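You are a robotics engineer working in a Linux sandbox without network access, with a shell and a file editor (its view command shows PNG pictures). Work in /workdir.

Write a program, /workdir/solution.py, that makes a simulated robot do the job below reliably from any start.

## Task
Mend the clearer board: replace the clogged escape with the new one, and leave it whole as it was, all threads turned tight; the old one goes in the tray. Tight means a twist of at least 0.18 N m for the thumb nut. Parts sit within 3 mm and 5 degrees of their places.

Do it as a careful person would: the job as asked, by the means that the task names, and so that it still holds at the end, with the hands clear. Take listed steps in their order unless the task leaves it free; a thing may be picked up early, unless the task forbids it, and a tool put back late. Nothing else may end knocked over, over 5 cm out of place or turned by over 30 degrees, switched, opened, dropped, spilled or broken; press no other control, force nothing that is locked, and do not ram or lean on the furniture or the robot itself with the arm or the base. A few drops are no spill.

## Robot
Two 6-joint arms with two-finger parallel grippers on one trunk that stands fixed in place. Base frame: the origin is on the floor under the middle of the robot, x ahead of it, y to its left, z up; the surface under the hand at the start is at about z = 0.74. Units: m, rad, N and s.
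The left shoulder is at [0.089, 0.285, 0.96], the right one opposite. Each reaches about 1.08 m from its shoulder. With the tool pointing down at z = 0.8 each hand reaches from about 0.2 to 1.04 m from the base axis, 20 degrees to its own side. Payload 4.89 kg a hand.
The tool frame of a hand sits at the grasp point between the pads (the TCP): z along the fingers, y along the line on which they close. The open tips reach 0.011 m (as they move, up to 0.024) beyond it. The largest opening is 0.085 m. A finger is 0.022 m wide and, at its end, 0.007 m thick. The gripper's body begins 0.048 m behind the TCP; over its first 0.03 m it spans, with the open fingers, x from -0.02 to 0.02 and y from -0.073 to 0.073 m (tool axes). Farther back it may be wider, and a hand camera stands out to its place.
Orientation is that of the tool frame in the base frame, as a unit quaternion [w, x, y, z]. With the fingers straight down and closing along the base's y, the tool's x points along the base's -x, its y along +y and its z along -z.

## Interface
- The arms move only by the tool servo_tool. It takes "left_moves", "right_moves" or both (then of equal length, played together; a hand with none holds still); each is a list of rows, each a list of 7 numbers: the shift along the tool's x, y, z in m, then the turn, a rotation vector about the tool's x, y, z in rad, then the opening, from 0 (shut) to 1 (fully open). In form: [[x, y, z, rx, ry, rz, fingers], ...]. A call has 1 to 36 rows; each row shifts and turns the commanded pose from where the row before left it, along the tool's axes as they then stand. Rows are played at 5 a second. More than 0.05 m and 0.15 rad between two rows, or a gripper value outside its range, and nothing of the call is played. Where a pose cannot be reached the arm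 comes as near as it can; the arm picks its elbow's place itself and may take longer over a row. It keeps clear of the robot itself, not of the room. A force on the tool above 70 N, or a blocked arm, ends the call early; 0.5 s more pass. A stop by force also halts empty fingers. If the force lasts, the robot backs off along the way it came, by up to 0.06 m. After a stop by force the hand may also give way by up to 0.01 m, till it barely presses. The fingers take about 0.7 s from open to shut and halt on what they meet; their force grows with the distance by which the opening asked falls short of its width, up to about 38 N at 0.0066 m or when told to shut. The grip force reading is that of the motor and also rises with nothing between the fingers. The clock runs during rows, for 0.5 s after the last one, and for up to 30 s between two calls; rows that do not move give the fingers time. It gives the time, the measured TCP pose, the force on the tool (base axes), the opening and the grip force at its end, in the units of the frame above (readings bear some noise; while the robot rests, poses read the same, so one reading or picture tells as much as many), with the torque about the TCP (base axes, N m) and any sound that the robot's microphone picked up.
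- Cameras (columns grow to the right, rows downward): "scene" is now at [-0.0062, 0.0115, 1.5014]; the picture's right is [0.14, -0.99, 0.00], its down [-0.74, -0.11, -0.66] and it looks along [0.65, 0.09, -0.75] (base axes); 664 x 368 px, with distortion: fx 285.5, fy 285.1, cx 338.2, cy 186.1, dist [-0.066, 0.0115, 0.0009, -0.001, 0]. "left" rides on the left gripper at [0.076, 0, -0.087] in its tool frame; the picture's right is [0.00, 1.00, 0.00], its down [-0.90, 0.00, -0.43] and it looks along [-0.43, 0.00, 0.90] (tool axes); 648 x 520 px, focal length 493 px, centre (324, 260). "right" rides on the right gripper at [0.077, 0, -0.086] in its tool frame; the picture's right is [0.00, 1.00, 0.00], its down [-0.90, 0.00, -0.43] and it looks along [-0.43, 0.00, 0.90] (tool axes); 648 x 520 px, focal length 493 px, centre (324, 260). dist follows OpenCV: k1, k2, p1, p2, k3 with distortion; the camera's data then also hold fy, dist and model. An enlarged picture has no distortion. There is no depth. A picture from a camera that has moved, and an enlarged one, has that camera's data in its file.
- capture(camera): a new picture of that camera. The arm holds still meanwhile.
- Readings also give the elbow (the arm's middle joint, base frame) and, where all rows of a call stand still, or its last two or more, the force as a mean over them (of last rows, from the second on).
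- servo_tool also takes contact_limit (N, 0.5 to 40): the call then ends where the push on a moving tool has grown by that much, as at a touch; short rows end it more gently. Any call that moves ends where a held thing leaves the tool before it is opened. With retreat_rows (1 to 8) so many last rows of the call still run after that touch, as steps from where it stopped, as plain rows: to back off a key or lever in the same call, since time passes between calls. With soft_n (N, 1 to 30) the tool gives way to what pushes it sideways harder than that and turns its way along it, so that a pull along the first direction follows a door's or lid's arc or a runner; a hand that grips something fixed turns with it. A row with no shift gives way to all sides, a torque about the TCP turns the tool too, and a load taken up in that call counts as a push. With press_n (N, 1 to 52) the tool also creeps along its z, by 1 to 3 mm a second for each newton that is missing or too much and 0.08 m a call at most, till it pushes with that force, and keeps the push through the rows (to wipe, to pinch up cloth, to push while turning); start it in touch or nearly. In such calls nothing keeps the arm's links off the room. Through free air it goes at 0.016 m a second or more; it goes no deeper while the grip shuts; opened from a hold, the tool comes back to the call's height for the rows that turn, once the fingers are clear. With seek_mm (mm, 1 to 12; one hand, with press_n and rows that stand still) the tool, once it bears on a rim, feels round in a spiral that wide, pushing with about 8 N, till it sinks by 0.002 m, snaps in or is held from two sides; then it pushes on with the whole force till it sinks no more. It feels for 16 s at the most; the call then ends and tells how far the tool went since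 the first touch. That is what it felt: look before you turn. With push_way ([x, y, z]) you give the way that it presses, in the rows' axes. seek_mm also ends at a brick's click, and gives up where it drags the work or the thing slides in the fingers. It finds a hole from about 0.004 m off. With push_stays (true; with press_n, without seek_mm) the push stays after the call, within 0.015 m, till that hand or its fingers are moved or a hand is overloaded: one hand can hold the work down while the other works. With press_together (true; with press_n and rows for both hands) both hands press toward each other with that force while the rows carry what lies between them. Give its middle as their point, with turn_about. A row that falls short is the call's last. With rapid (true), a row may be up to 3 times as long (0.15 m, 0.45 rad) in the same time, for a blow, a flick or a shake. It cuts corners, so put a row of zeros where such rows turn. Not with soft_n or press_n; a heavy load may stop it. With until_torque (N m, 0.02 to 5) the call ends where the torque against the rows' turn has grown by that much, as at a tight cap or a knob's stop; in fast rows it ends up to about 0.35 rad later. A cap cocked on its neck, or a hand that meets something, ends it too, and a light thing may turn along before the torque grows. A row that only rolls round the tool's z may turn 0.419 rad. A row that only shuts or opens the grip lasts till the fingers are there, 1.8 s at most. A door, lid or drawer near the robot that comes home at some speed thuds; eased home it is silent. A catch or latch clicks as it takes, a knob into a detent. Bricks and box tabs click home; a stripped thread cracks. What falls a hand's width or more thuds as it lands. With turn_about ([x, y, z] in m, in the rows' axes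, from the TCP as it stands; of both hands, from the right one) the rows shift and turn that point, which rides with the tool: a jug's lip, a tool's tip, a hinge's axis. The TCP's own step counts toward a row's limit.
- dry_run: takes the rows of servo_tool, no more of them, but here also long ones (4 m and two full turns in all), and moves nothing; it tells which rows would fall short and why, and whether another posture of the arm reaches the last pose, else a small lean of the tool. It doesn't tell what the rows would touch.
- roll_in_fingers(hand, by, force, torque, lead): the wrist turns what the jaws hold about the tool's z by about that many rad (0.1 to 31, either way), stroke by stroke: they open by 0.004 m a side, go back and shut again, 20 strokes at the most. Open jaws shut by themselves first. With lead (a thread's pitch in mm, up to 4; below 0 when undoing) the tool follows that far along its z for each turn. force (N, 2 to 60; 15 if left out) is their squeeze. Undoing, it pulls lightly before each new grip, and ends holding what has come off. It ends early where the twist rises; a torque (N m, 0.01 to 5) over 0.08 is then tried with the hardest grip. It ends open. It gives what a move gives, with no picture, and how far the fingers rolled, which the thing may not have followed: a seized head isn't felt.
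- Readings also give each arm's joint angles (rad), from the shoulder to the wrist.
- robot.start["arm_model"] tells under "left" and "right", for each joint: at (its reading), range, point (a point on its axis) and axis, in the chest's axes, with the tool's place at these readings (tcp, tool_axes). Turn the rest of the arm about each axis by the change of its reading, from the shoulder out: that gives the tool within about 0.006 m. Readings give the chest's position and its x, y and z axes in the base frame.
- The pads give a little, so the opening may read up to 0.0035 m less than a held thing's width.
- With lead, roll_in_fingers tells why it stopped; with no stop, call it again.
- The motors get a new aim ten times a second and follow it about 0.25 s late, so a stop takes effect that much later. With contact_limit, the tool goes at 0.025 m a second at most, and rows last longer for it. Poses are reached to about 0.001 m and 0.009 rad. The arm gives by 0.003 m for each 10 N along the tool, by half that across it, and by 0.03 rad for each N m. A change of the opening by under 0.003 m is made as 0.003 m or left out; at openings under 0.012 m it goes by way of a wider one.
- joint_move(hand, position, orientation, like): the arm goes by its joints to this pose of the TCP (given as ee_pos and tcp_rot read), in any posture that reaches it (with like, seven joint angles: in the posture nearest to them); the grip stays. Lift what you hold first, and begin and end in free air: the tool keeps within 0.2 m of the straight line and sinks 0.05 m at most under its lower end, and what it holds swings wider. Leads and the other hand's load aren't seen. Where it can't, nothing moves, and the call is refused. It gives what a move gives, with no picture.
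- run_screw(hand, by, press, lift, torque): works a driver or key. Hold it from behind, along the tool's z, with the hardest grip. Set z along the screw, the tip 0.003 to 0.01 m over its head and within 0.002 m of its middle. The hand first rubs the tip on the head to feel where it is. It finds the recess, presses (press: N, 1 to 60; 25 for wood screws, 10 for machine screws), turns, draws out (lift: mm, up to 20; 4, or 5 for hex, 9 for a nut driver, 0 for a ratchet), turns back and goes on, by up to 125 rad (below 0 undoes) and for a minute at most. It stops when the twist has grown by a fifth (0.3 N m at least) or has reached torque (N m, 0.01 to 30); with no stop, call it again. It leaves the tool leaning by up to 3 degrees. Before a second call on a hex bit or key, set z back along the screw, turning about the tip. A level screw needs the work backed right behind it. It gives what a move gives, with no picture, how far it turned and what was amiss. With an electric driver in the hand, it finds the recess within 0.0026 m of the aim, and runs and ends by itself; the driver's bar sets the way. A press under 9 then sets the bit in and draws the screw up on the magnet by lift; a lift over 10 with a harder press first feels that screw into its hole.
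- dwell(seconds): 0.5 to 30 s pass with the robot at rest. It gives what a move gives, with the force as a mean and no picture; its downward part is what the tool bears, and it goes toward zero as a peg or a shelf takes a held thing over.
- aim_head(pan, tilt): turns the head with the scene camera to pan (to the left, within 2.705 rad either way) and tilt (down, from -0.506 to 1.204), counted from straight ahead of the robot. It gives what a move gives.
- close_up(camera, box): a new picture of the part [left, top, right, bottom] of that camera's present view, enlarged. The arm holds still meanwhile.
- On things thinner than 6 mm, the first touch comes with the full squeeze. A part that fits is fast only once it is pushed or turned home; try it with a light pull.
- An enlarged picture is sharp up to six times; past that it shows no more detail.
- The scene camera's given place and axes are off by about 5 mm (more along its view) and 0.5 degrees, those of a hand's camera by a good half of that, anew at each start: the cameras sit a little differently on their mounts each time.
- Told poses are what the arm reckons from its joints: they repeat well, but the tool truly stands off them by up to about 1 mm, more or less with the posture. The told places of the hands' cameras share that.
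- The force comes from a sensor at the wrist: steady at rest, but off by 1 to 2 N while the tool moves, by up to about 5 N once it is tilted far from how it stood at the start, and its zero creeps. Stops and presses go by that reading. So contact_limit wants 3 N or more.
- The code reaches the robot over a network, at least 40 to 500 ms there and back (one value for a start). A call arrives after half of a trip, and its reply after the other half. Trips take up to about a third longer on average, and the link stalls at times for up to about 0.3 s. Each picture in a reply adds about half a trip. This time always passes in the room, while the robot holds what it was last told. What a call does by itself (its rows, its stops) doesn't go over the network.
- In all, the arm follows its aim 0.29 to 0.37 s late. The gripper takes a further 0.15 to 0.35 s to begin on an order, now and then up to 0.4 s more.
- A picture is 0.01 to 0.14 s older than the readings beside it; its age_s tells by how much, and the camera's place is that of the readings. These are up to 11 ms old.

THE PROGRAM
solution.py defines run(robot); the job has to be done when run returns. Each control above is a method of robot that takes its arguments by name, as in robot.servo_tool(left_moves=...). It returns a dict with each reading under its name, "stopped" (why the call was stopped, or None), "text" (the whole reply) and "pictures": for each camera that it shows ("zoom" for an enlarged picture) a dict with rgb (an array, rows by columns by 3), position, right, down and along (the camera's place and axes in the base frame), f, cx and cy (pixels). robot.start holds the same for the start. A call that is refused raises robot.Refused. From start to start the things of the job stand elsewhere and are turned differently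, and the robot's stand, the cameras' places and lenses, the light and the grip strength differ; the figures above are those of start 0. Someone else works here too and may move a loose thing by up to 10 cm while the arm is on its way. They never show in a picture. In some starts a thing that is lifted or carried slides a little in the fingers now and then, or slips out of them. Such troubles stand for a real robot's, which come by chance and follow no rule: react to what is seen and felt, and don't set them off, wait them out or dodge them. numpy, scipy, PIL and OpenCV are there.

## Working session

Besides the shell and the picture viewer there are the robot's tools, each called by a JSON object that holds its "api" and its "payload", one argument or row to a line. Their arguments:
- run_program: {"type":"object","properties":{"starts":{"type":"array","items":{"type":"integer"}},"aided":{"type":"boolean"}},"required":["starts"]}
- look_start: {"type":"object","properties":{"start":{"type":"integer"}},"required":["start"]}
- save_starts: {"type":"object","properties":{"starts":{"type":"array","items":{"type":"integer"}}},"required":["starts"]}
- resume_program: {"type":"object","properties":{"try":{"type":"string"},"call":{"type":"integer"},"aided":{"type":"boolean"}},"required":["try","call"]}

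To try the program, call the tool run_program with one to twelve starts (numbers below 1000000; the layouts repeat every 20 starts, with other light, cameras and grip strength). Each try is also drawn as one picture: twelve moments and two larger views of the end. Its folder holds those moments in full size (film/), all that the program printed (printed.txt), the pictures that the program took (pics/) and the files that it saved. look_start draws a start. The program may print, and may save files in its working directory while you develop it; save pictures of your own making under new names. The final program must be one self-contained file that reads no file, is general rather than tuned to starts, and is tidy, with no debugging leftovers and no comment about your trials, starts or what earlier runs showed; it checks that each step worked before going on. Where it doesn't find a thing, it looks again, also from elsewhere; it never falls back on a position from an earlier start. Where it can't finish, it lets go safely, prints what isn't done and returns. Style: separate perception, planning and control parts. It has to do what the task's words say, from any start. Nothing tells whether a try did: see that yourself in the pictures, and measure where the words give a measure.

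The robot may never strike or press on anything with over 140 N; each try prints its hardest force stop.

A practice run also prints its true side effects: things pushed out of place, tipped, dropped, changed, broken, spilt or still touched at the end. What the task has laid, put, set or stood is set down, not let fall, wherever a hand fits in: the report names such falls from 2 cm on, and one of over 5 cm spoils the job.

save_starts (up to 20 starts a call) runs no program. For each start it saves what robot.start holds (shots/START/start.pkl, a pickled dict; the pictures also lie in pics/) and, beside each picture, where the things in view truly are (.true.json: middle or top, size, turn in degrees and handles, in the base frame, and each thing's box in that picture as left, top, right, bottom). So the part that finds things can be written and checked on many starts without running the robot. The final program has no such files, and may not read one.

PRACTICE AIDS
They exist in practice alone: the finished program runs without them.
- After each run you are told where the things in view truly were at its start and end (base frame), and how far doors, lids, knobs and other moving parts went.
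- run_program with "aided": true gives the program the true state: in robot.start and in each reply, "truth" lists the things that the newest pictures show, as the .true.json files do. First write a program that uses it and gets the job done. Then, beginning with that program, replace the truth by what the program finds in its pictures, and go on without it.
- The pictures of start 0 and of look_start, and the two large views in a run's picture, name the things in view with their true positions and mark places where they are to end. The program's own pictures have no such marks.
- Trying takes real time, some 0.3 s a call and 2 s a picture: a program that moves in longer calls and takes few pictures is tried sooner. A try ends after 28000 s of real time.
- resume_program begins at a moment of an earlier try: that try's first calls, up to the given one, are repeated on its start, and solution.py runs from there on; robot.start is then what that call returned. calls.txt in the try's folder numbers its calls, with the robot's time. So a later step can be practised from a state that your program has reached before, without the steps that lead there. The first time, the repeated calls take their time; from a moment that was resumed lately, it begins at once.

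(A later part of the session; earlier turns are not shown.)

View /workdir/runs/002_start0/pics/001_zoom.png

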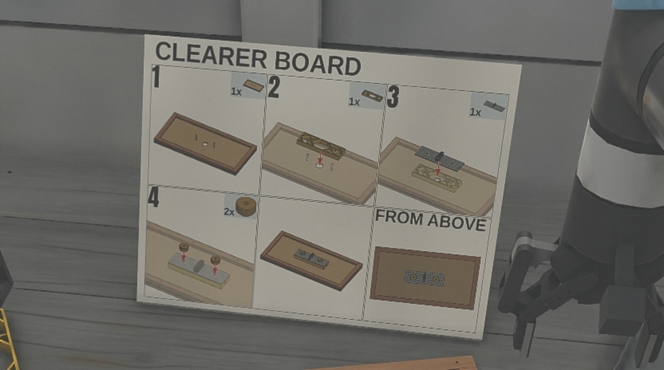

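View /workdir/runs/002_start0/pics/002_zoom.png

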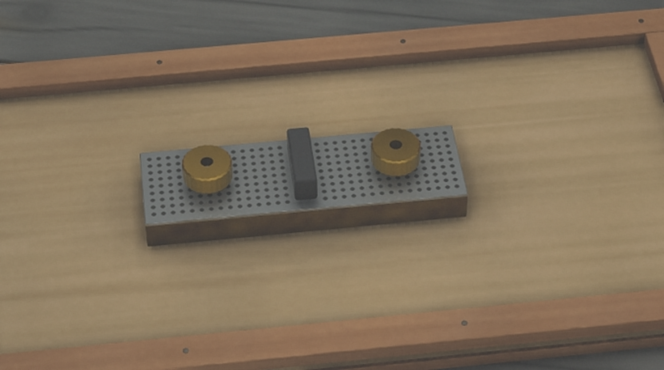

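View /workdir/runs/002_start0/pics/003_zoom.png

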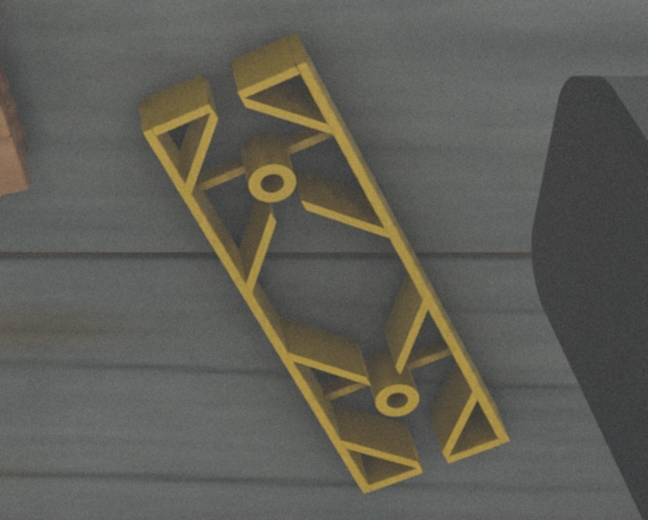

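View /workdir/runs/002_start0/pics/004_zoom.png

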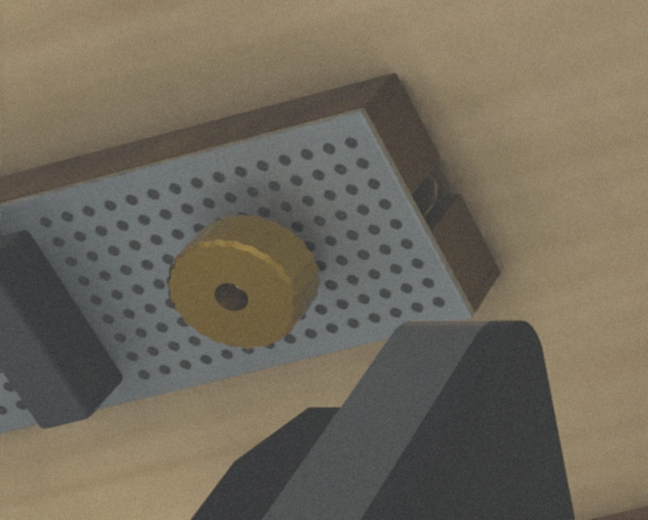

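View /workdir/runs/002_start0/film.png

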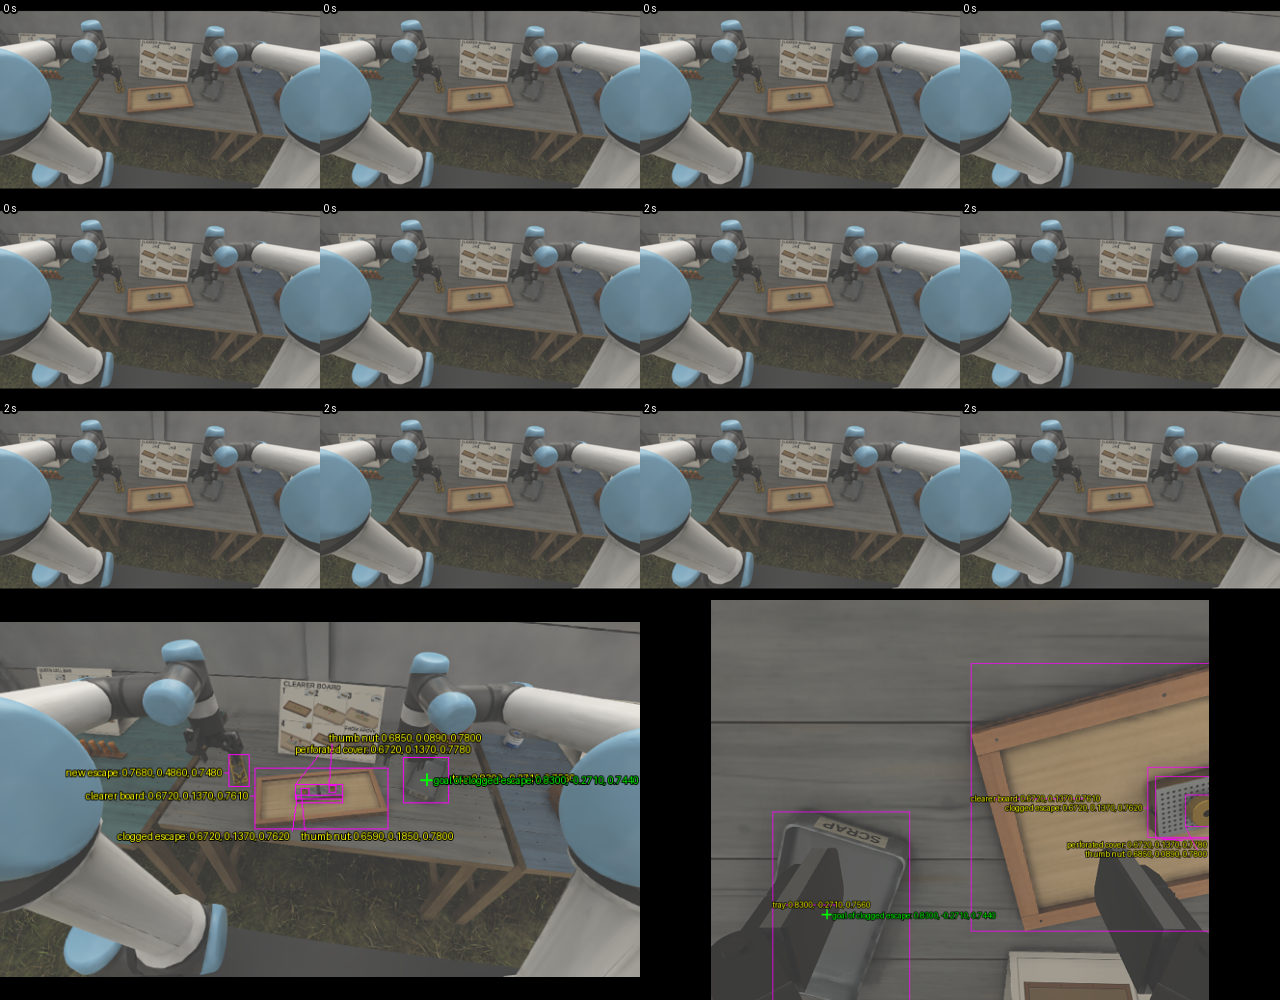

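```bash
cd /workdir; cat > /tmp/a.py <<'EOF'
import pickle, json, numpy as np
from PIL import Image
ims=[]
for i in range(20):
    s=pickle.load(open(f'shots/{i}/start.pkl','rb'))
    T={}
    for c in ['scene','left','right']:
        for t in json.load(open(f'shots/{i}/pics/000_{c}.true.json'))['things']:
            if 'centre' in t: T[(t['name'],tuple(t['centre']))]=t
    print(i, 'L',s['left_ee_pos'],'R',s['right_ee_pos'], s['head pan, tilt'], s['chest position'], s['pictures']['scene']['position'], s['pictures']['scene']['rgb'].shape, s['pictures']['left']['rgb'].shape, s['pictures']['left']['f'],s['pictures']['right']['f'], s['left_tcp_rot'], s['right_tcp_rot'])
    for k,t in T.items(): print('    ',t['name'],t['centre'],t['size'],t['yaw'],t['foot_top_z'])
    ims.append(s['pictures']['scene']['rgb'])
for k in range(0,20,8):
    sub=ims[k:k+8]
    H=max(i.shape[0] for i in sub); W=max(i.shape[1] for i in sub)
    M=np.zeros((4*H,2*W,3),np.uint8)
    for j,im in enumerate(sub):
        M[(j//2)*H:(j//2)*H+im.shape[0],(j%2)*W:(j%2)*W+im.shape[1]]=im
    Image.fromarray(M).save(f'pics/scenes{k}.png')
EOF
python3 /tmp/a.py
```

```text
0 L [0.5251, 0.3844, 1.0152] R [0.6094, -0.1211, 0.9862] [0.143, 0.848] [0.0001, -0.0001, 0.96] [-0.0062  0.0115  1.5014] (368, 664, 3) (520, 648, 3) 493.0 493.0 [0.001, -0.001, 1.0, 0.0] [-0.001, 0.0, 1.0, 0.0]
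     clearer board [0.672, 0.137, 0.761] [0.46, 0.23, 0.042] -74.0 [0.74, 0.782]
     new escape [0.768, 0.486, 0.748] [0.17, 0.052, 0.016] 28.0 [0.74, 0.756]
     perforated cover [0.672, 0.137, 0.778] [0.17, 0.052, 0.017] -74.0 [0.77, 0.787]
     thumb nut [0.659, 0.185, 0.78] [0.026, 0.026, 0.015] -74.0 [0.772, 0.787]
     thumb nut [0.685, 0.089, 0.78] [0.026, 0.026, 0.015] -74.0 [0.772, 0.787]
     clogged escape [0.672, 0.137, 0.762] [0.17, 0.052, 0.016] -74.0 [0.754, 0.77]
     tray [0.83, -0.271, 0.756] [0.12, 0.23, 0.032] -110.0 [0.74, 0.772]
1 L [0.6352, 0.1343, 1.0369] R [0.6538, -0.3933, 1.0547] [-0.044, 0.911] [-0.0002, 0.0001, 0.9599] [-0.009  -0.0034  1.4964] (368, 664, 3) (520, 648, 3) 493.0 493.0 [0.0, 0.0, 1.0, 0.0] [0.0, 0.0, 1.0, 0.0]
     clearer board [0.588, -0.074, 0.761] [0.46, 0.23, 0.042] -83.0 [0.74, 0.782]
     new escape [0.666, 0.347, 0.748] [0.17, 0.052, 0.016] 171.0 [0.74, 0.756]
     perforated cover [0.588, -0.074, 0.778] [0.17, 0.052, 0.017] -83.0 [0.77, 0.787]
     thumb nut [0.581, -0.025, 0.78] [0.026, 0.026, 0.015] -83.0 [0.772, 0.787]
     thumb nut [0.594, -0.124, 0.78] [0.026, 0.026, 0.015] -83.0 [0.772, 0.787]
     clogged escape [0.588, -0.074, 0.762] [0.17, 0.052, 0.016] -83.0 [0.754, 0.77]
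     tray [0.544, -0.436, 0.756] [0.12, 0.23, 0.032] -96.0 [0.74, 0.772]
     leaflet [0.9, -0.186, 0.873] [0.42, 0.193, 0.265] -83.0 [0.74, 1.005]
     clay plant pot [0.95, -0.54, 0.81] [0.155, 0.155, 0.14] -98.0 [0.74, 0.88]
2 L [0.5672, 0.2679, 1.0838] R [0.5195, -0.2101, 1.0823] [-0.014, 0.808] [-0.0, -0.0001, 0.96] [-3.3000e-03 -1.2000e-03  1.5046e+00] (368, 664, 3) (520, 648, 3) 493.0 493.0 [-0.001, -0.001, 1.0, -0.001] [-0.001, 0.003, 1.0, 0.0]
     clearer board [0.734, -0.036, 0.761] [0.46, 0.23, 0.042] -93.0 [0.74, 0.782]
     new escape [0.69, 0.297, 0.748] [0.17, 0.052, 0.016] 155.0 [0.74, 0.756]
     perforated cover [0.734, -0.036, 0.778] [0.17, 0.052, 0.017] -93.0 [0.77, 0.787]
     thumb nut [0.737, 0.014, 0.78] [0.026, 0.026, 0.015] -93.0 [0.772, 0.787]
     thumb nut [0.731, -0.086, 0.78] [0.026, 0.026, 0.015] -93.0 [0.772, 0.787]
     clogged escape [0.734, -0.036, 0.762] [0.17, 0.052, 0.016] -93.0 [0.754, 0.77]
     tray [0.69, -0.4, 0.756] [0.12, 0.23, 0.032] -69.0 [0.74, 0.772]
3 L [0.5756, 0.3883, 1.072] R [0.6172, -0.1671, 1.0086] [0.073, 0.988] [0.0, 0.0001, 0.96] [-0.0138  0.0053  1.4907] (368, 664, 3) (520, 648, 3) 493.0 493.0 [0.0, -0.001, 1.0, -0.001] [0.0, 0.0, 1.0, 0.001]
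     clearer board [0.422, 0.051, 0.761] [0.46, 0.23, 0.042] -90.0 [0.74, 0.782]
     new escape [0.59, 0.446, 0.748] [0.17, 0.052, 0.016] -25.0 [0.74, 0.756]
     perforated cover [0.422, 0.051, 0.778] [0.17, 0.052, 0.017] -90.0 [0.77, 0.787]
     thumb nut [0.422, 0.101, 0.78] [0.026, 0.026, 0.015] -90.0 [0.772, 0.787]
     thumb nut [0.422, 0.001, 0.78] [0.026, 0.026, 0.015] -90.0 [0.772, 0.787]
     clogged escape [0.422, 0.051, 0.762] [0.17, 0.052, 0.016] -90.0 [0.754, 0.77]
     tray [0.606, -0.273, 0.756] [0.12, 0.23, 0.032] -98.0 [0.74, 0.772]
     leaflet [0.843, 0.062, 0.873] [0.42, 0.193, 0.265] -77.0 [0.74, 1.005]
     clay plant pot [0.9, -0.39, 0.81] [0.155, 0.155, 0.14] -98.0 [0.74, 0.88]
4 L [0.5786, 0.2624, 1.0649] R [0.5311, -0.1794, 1.0717] [-0.04, 0.888] [-0.0002, -0.0001, 0.9601] [-0.0076 -0.0032  1.4982] (368, 664, 3) (520, 648, 3) 493.0 493.0 [0.0, -0.001, 1.0, -0.001] [0.0, 0.0, 1.0, 0.0]
     clearer board [0.624, 0.041, 0.761] [0.46, 0.23, 0.042] -86.0 [0.74, 0.782]
     new escape [0.681, 0.405, 0.748] [0.17, 0.052, 0.016] 8.0 [0.74, 0.756]
     perforated cover [0.624, 0.041, 0.778] [0.17, 0.052, 0.017] -86.0 [0.77, 0.787]
     thumb nut [0.62, 0.091, 0.78] [0.026, 0.026, 0.015] -86.0 [0.772, 0.787]
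     thumb nut [0.627, -0.009, 0.78] [0.026, 0.026, 0.015] -86.0 [0.772, 0.787]
     clogged escape [0.624, 0.041, 0.762] [0.17, 0.052, 0.016] -86.0 [0.754, 0.77]
     tray [0.526, -0.325, 0.756] [0.12, 0.23, 0.032] -104.0 [0.74, 0.772]
5 L [0.5768, 0.2238, 1.0523] R [0.5961, -0.2802, 1.0144] [0.044, 0.941] [0.0002, -0.0, 0.96] [-0.0108  0.0033  1.4942] (368, 664, 3) (520, 648, 3) 493.0 493.0 [-0.001, 0.0, 1.0, 0.0] [0.0, 0.0, 1.0, 0.0]
     clearer board [0.552, -0.003, 0.761] [0.46, 0.23, 0.042] -99.0 [0.74, 0.782]
     new escape [0.606, 0.39, 0.748] [0.17, 0.052, 0.016] 142.0 [0.74, 0.756]
     perforated cover [0.552, -0.003, 0.778] [0.17, 0.052, 0.017] -99.0 [0.77, 0.787]
     thumb nut [0.56, 0.047, 0.78] [0.026, 0.026, 0.015] -99.0 [0.772, 0.787]
     thumb nut [0.544, -0.052, 0.78] [0.026, 0.026, 0.015] -99.0 [0.772, 0.787]
     clogged escape [0.552, -0.003, 0.762] [0.17, 0.052, 0.016] -99.0 [0.754, 0.77]
     tray [0.585, -0.351, 0.756] [0.12, 0.23, 0.032] -85.0 [0.74, 0.772]
     leaflet [0.937, -0.105, 0.873] [0.42, 0.193, 0.265] -76.0 [0.74, 1.005]
6 L [0.5331, 0.173, 1.0111] R [0.5915, -0.3023, 1.0437] [0.016, 0.894] [-0.0, -0.0002, 0.96] [-7.9000e-03  1.2000e-03  1.4978e+00] (368, 664, 3) (520, 648, 3) 493.0 493.0 [0.0, 0.0, 1.0, 0.0] [0.001, 0.0, 1.0, 0.0]
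     clearer board [0.608, -0.009, 0.761] [0.46, 0.23, 0.042] -76.0 [0.74, 0.782]
     new escape [0.589, 0.393, 0.748] [0.17, 0.052, 0.016] -106.0 [0.74, 0.756]
     perforated cover [0.608, -0.009, 0.778] [0.17, 0.052, 0.017] -76.0 [0.77, 0.787]
     thumb nut [0.596, 0.04, 0.78] [0.026, 0.026, 0.015] -76.0 [0.772, 0.787]
     thumb nut [0.62, -0.057, 0.78] [0.026, 0.026, 0.015] -76.0 [0.772, 0.787]
     clogged escape [0.608, -0.009, 0.762] [0.17, 0.052, 0.016] -76.0 [0.754, 0.77]
     tray [0.544, -0.375, 0.756] [0.12, 0.23, 0.032] -101.0 [0.74, 0.772]
7 L [0.6042, 0.3659, 1.0694] R [0.5467, -0.1226, 1.0503] [0.168, 0.819] [0.0001, -0.0, 0.96] [-0.005   0.0138  1.5038] (368, 664, 3) (520, 648, 3) 493.0 493.0 [0.0, 0.0, 1.0, 0.0] [0.0, 0.0, 1.0, 0.0]
     clearer board [0.703, 0.122, 0.761] [0.46, 0.23, 0.042] -95.0 [0.74, 0.782]
     new escape [0.636, 0.43, 0.748] [0.17, 0.052, 0.016] 15.0 [0.74, 0.756]
     perforated cover [0.703, 0.122, 0.778] [0.17, 0.052, 0.017] -95.0 [0.77, 0.787]
     thumb nut [0.708, 0.172, 0.78] [0.026, 0.026, 0.015] -95.0 [0.772, 0.787]
     thumb nut [0.699, 0.073, 0.78] [0.026, 0.026, 0.015] -95.0 [0.772, 0.787]
     clogged escape [0.703, 0.122, 0.762] [0.17, 0.052, 0.016] -95.0 [0.754, 0.77]
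     tray [0.707, -0.236, 0.756] [0.12, 0.23, 0.032] -111.0 [0.74, 0.772]
8 L [0.6244, 0.3285, 1.0397] R [0.6259, -0.1932, 1.0365] [0.227, 0.963] [0.0001, -0.0001, 0.9598] [-0.0141  0.0166  1.4924] (368, 664, 3) (520, 648, 3) 493.0 493.0 [0.0, 0.0, 1.0, 0.0] [0.0, 0.0, 1.0, 0.0]
     clearer board [0.541, 0.078, 0.761] [0.46, 0.23, 0.042] -104.0 [0.74, 0.782]
     new escape [0.54, 0.455, 0.748] [0.17, 0.052, 0.016] 157.0 [0.74, 0.756]
     perforated cover [0.541, 0.078, 0.778] [0.17, 0.052, 0.017] -104.0 [0.77, 0.787]
     thumb nut [0.553, 0.126, 0.78] [0.026, 0.026, 0.015] -104.0 [0.772, 0.787]
     thumb nut [0.529, 0.029, 0.78] [0.026, 0.026, 0.015] -104.0 [0.772, 0.787]
     clogged escape [0.541, 0.078, 0.762] [0.17, 0.052, 0.016] -104.0 [0.754, 0.77]
     tray [0.638, -0.284, 0.756] [0.12, 0.23, 0.032] -74.0 [0.74, 0.772]
     leaflet [0.892, 0.06, 0.873] [0.42, 0.193, 0.265] -75.0 [0.74, 1.005]
     clay plant pot [0.95, -0.39, 0.81] [0.155, 0.155, 0.14] -98.0 [0.74, 0.88]
9 L [0.6311, 0.2431, 1.0334] R [0.5267, -0.1914, 1.0872] [0.021, 0.869] [0.0001, -0.0, 0.96] [-0.0065  0.0016  1.4997] (368, 664, 3) (520, 648, 3) 493.0 493.0 [0.0, 0.0, 1.0, 0.0] [0.0, 0.0, 1.0, 0.0]
     clearer board [0.65, 0.017, 0.761] [0.46, 0.23, 0.042] -89.0 [0.74, 0.782]
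     new escape [0.588, 0.382, 0.748] [0.17, 0.052, 0.016] -120.0 [0.74, 0.756]
     perforated cover [0.65, 0.017, 0.778] [0.17, 0.052, 0.017] -89.0 [0.77, 0.787]
     thumb nut [0.649, 0.067, 0.78] [0.026, 0.026, 0.015] -89.0 [0.772, 0.787]
     thumb nut [0.65, -0.033, 0.78] [0.026, 0.026, 0.015] -89.0 [0.772, 0.787]
     clogged escape [0.65, 0.017, 0.762] [0.17, 0.052, 0.016] -89.0 [0.754, 0.77]
     tray [0.634, -0.328, 0.756] [0.12, 0.23, 0.032] -110.0 [0.74, 0.772]
10 L [0.569, 0.3164, 1.089] R [0.5364, -0.1639, 1.0218] [-0.094, 0.955] [-0.0002, 0.0001, 0.96] [-0.0119 -0.0071  1.4931] (368, 664, 3) (520, 648, 3) 493.0 493.0 [0.0, 0.0, 1.0, 0.0] [-0.001, 0.001, 1.0, 0.0]
     clearer board [0.544, 0.019, 0.761] [0.46, 0.23, 0.042] -84.0 [0.74, 0.782]
     new escape [0.57, 0.343, 0.748] [0.17, 0.052, 0.016] 149.0 [0.74, 0.756]
     perforated cover [0.544, 0.019, 0.778] [0.17, 0.052, 0.017] -84.0 [0.77, 0.787]
     thumb nut [0.539, 0.069, 0.78] [0.026, 0.026, 0.015] -84.0 [0.772, 0.787]
     thumb nut [0.548, -0.031, 0.78] [0.026, 0.026, 0.015] -84.0 [0.772, 0.787]
     clogged escape [0.544, 0.019, 0.762] [0.17, 0.052, 0.016] -84.0 [0.754, 0.77]
     tray [0.56, -0.33, 0.756] [0.12, 0.23, 0.032] -103.0 [0.74, 0.772]
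11 L [0.5258, 0.3518, 1.0708] R [0.5518, -0.0974, 1.0833] [0.257, 0.953] [0.0001, 0.0001, 0.9601] [-0.0139  0.0189  1.4932] (368, 664, 3) (520, 648, 3) 493.0 493.0 [0.0, 0.0, 1.0, 0.0] [0.0, 0.0, 1.0, 0.0]
     clearer board [0.643, 0.137, 0.761] [0.46, 0.23, 0.042] -95.0 [0.74, 0.782]
     new escape [0.573, 0.504, 0.748] [0.17, 0.052, 0.016] 164.0 [0.74, 0.756]
     perforated cover [0.643, 0.137, 0.778] [0.17, 0.052, 0.017] -95.0 [0.77, 0.787]
     thumb nut [0.648, 0.187, 0.78] [0.026, 0.026, 0.015] -95.0 [0.772, 0.787]
     thumb nut [0.638, 0.087, 0.78] [0.026, 0.026, 0.015] -95.0 [0.772, 0.787]
     clogged escape [0.643, 0.137, 0.762] [0.17, 0.052, 0.016] -95.0 [0.754, 0.77]
     tray [0.524, -0.243, 0.756] [0.12, 0.23, 0.032] -74.0 [0.74, 0.772]
12 L [0.5692, 0.2865, 1.059] R [0.6889, -0.3032, 1.035] [0.136, 0.84] [-0.0, 0.0001, 0.9601] [-0.0056  0.011   1.5022] (368, 664, 3) (520, 648, 3) 493.0 493.0 [0.0, 0.0, 1.0, 0.001] [0.0, -0.001, 1.0, 0.0]
     clearer board [0.705, 0.032, 0.761] [0.46, 0.23, 0.042] -80.0 [0.74, 0.782]
     new escape [0.684, 0.468, 0.748] [0.17, 0.052, 0.016] 79.0 [0.74, 0.756]
     perforated cover [0.705, 0.032, 0.778] [0.17, 0.052, 0.017] -80.0 [0.77, 0.787]
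     thumb nut [0.696, 0.081, 0.78] [0.026, 0.026, 0.015] -80.0 [0.772, 0.787]
     thumb nut [0.713, -0.018, 0.78] [0.026, 0.026, 0.015] -80.0 [0.772, 0.787]
     clogged escape [0.705, 0.032, 0.762] [0.17, 0.052, 0.016] -80.0 [0.754, 0.77]
     tray [0.783, -0.332, 0.756] [0.12, 0.23, 0.032] -94.0 [0.74, 0.772]
13 L [0.5425, 0.4239, 1.0385] R [0.5513, -0.0999, 1.0461] [0.091, 0.904] [-0.0002, -0.0, 0.96] [-0.0089  0.0069  1.4968] (368, 664, 3) (520, 648, 3) 493.0 493.0 [0.001, 0.001, 1.0, 0.0] [0.0, 0.0, 1.0, 0.0]
     clearer board [0.658, 0.134, 0.761] [0.46, 0.23, 0.042] -88.0 [0.74, 0.782]
     new escape [0.491, 0.503, 0.748] [0.17, 0.052, 0.016] 29.0 [0.74, 0.756]
     perforated cover [0.658, 0.134, 0.778] [0.17, 0.052, 0.017] -88.0 [0.77, 0.787]
     thumb nut [0.656, 0.184, 0.78] [0.026, 0.026, 0.015] -88.0 [0.772, 0.787]
     thumb nut [0.659, 0.084, 0.78] [0.026, 0.026, 0.015] -88.0 [0.772, 0.787]
     clogged escape [0.658, 0.134, 0.762] [0.17, 0.052, 0.016] -88.0 [0.754, 0.77]
     tray [0.526, -0.24, 0.756] [0.12, 0.23, 0.032] -114.0 [0.74, 0.772]
14 L [0.5585, 0.3541, 1.0245] R [0.5548, -0.0801, 1.0107] [0.08, 0.81] [0.0001, -0.0, 0.96] [-0.0036  0.0067  1.5045] (368, 664, 3) (520, 648, 3) 493.0 493.0 [0.0, 0.0, 1.0, 0.0] [0.0, 0.0, 1.0, 0.0]
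     clearer board [0.763, 0.132, 0.761] [0.46, 0.23, 0.042] -98.0 [0.74, 0.782]
     new escape [0.662, 0.443, 0.748] [0.17, 0.052, 0.016] -12.0 [0.74, 0.756]
     perforated cover [0.763, 0.132, 0.778] [0.17, 0.052, 0.017] -98.0 [0.77, 0.787]
     thumb nut [0.77, 0.182, 0.78] [0.026, 0.026, 0.015] -98.0 [0.772, 0.787]
     thumb nut [0.756, 0.083, 0.78] [0.026, 0.026, 0.015] -98.0 [0.772, 0.787]
     clogged escape [0.763, 0.132, 0.762] [0.17, 0.052, 0.016] -98.0 [0.754, 0.77]
     tray [0.671, -0.233, 0.756] [0.12, 0.23, 0.032] -84.0 [0.74, 0.772]
15 L [0.7043, 0.3918, 0.9946] R [0.5499, -0.1098, 1.0014] [0.082, 0.976] [0.0002, 0.0001, 0.9599] [-0.0131  0.006   1.4915] (368, 664, 3) (520, 648, 3) 493.0 493.0 [0.0, 0.0, 1.0, 0.0] [0.0, 0.0, 1.0, 0.0]
     clearer board [0.496, 0.059, 0.761] [0.46, 0.23, 0.042] -100.0 [0.74, 0.782]
     new escape [0.447, 0.395, 0.748] [0.17, 0.052, 0.016] 166.0 [0.74, 0.756]
     perforated cover [0.496, 0.059, 0.778] [0.17, 0.052, 0.017] -100.0 [0.77, 0.787]
     thumb nut [0.505, 0.108, 0.78] [0.026, 0.026, 0.015] -100.0 [0.772, 0.787]
     thumb nut [0.488, 0.01, 0.78] [0.026, 0.026, 0.015] -100.0 [0.772, 0.787]
     clogged escape [0.496, 0.059, 0.762] [0.17, 0.052, 0.016] -100.0 [0.754, 0.77]
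     leaflet [0.822, 0.004, 0.873] [0.42, 0.193, 0.265] -90.0 [0.74, 1.005]
     tray [0.444, -0.323, 0.756] [0.12, 0.23, 0.032] -109.0 [0.74, 0.772]
16 L [0.5252, 0.195, 1.0642] R [0.6492, -0.2683, 1.052] [-0.007, 0.902] [0.0001, 0.0001, 0.96] [-8.4000e-03 -5.0000e-04  1.4971e+00] (368, 664, 3) (520, 648, 3) 493.0 493.0 [0.0, 0.0, 1.0, 0.0] [0.0, 0.0, 1.0, 0.0]
     clearer board [0.581, 0.019, 0.761] [0.46, 0.23, 0.042] -81.0 [0.74, 0.782]
     new escape [0.653, 0.384, 0.748] [0.17, 0.052, 0.016] 132.0 [0.74, 0.756]
     perforated cover [0.581, 0.019, 0.778] [0.17, 0.052, 0.017] -81.0 [0.77, 0.787]
     thumb nut [0.573, 0.068, 0.78] [0.026, 0.026, 0.015] -81.0 [0.772, 0.787]
     thumb nut [0.589, -0.031, 0.78] [0.026, 0.026, 0.015] -81.0 [0.772, 0.787]
     clogged escape [0.581, 0.019, 0.762] [0.17, 0.052, 0.016] -81.0 [0.754, 0.77]
     tray [0.54, -0.317, 0.756] [0.12, 0.23, 0.032] -86.0 [0.74, 0.772]
     leaflet [0.909, -0.048, 0.873] [0.42, 0.193, 0.265] -82.0 [0.74, 1.005]
17 L [0.6232, 0.1866, 1.0756] R [0.6812, -0.3593, 1.062] [-0.049, 0.873] [0.0001, -0.0001, 0.9601] [-0.0067 -0.0039  1.4995] (368, 664, 3) (520, 648, 3) 493.0 493.0 [0.0, -0.001, 1.0, -0.001] [0.0, -0.001, 1.0, -0.002]
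     clearer board [0.618, -0.069, 0.761] [0.46, 0.23, 0.042] -107.0 [0.74, 0.782]
     new escape [0.524, 0.3, 0.748] [0.17, 0.052, 0.016] -159.0 [0.74, 0.756]
     perforated cover [0.618, -0.069, 0.778] [0.17, 0.052, 0.017] -107.0 [0.77, 0.787]
     thumb nut [0.633, -0.021, 0.78] [0.026, 0.026, 0.015] -107.0 [0.772, 0.787]
     thumb nut [0.603, -0.117, 0.78] [0.026, 0.026, 0.015] -107.0 [0.772, 0.787]
     clogged escape [0.618, -0.069, 0.762] [0.17, 0.052, 0.016] -107.0 [0.754, 0.77]
     tray [0.597, -0.448, 0.756] [0.12, 0.23, 0.032] -80.0 [0.74, 0.772]
     leaflet [0.958, -0.184, 0.873] [0.42, 0.193, 0.265] -95.0 [0.74, 1.005]
     clay plant pot [1.0, -0.54, 0.81] [0.155, 0.155, 0.14] -98.0 [0.74, 0.88]
18 L [0.6514, 0.2713, 1.0425] R [0.5354, -0.1649, 1.0859] [0.037, 0.93] [-0.0002, 0.0, 0.9599] [-0.0101  0.0028  1.495 ] (368, 664, 3) (520, 648, 3) 493.0 493.0 [0.0, 0.0, 1.0, 0.0] [0.0, 0.001, 1.0, 0.0]
     clearer board [0.551, 0.016, 0.761] [0.46, 0.23, 0.042] -83.0 [0.74, 0.782]
     new escape [0.62, 0.378, 0.748] [0.17, 0.052, 0.016] -71.0 [0.74, 0.756]
     perforated cover [0.551, 0.016, 0.778] [0.17, 0.052, 0.017] -83.0 [0.77, 0.787]
     thumb nut [0.545, 0.066, 0.78] [0.026, 0.026, 0.015] -83.0 [0.772, 0.787]
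     thumb nut [0.557, -0.033, 0.78] [0.026, 0.026, 0.015] -83.0 [0.772, 0.787]
     clogged escape [0.551, 0.016, 0.762] [0.17, 0.052, 0.016] -83.0 [0.754, 0.77]
     leaflet [0.896, 0.107, 0.873] [0.42, 0.193, 0.265] -78.0 [0.74, 1.005]
     tray [0.568, -0.323, 0.756] [0.12, 0.23, 0.032] -90.0 [0.74, 0.772]
19 L [0.6355, 0.4066, 1.0612] R [0.5479, -0.1142, 0.9945] [0.164, 0.976] [0.0001, 0.0001, 0.96] [-0.0138  0.012   1.4916] (368, 664, 3) (520, 648, 3) 493.0 493.0 [-0.001, 0.0, 1.0, 0.0] [-0.001, 0.001, 1.0, 0.001]
     clearer board [0.572, 0.13, 0.761] [0.46, 0.23, 0.042] -88.0 [0.74, 0.782]
     new escape [0.558, 0.456, 0.748] [0.17, 0.052, 0.016] 178.0 [0.74, 0.756]
     perforated cover [0.572, 0.13, 0.778] [0.17, 0.052, 0.017] -88.0 [0.77, 0.787]
     thumb nut [0.571, 0.18, 0.78] [0.026, 0.026, 0.015] -88.0 [0.772, 0.787]
     thumb nut [0.574, 0.08, 0.78] [0.026, 0.026, 0.015] -88.0 [0.772, 0.787]
     clogged escape [0.572, 0.13, 0.762] [0.17, 0.052, 0.016] -88.0 [0.754, 0.77]
     tray [0.477, -0.222, 0.756] [0.12, 0.23, 0.032] -108.0 [0.74, 0.772]
     leaflet [0.859, 0.045, 0.873] [0.42, 0.193, 0.265] -84.0 [0.74, 1.005]
```

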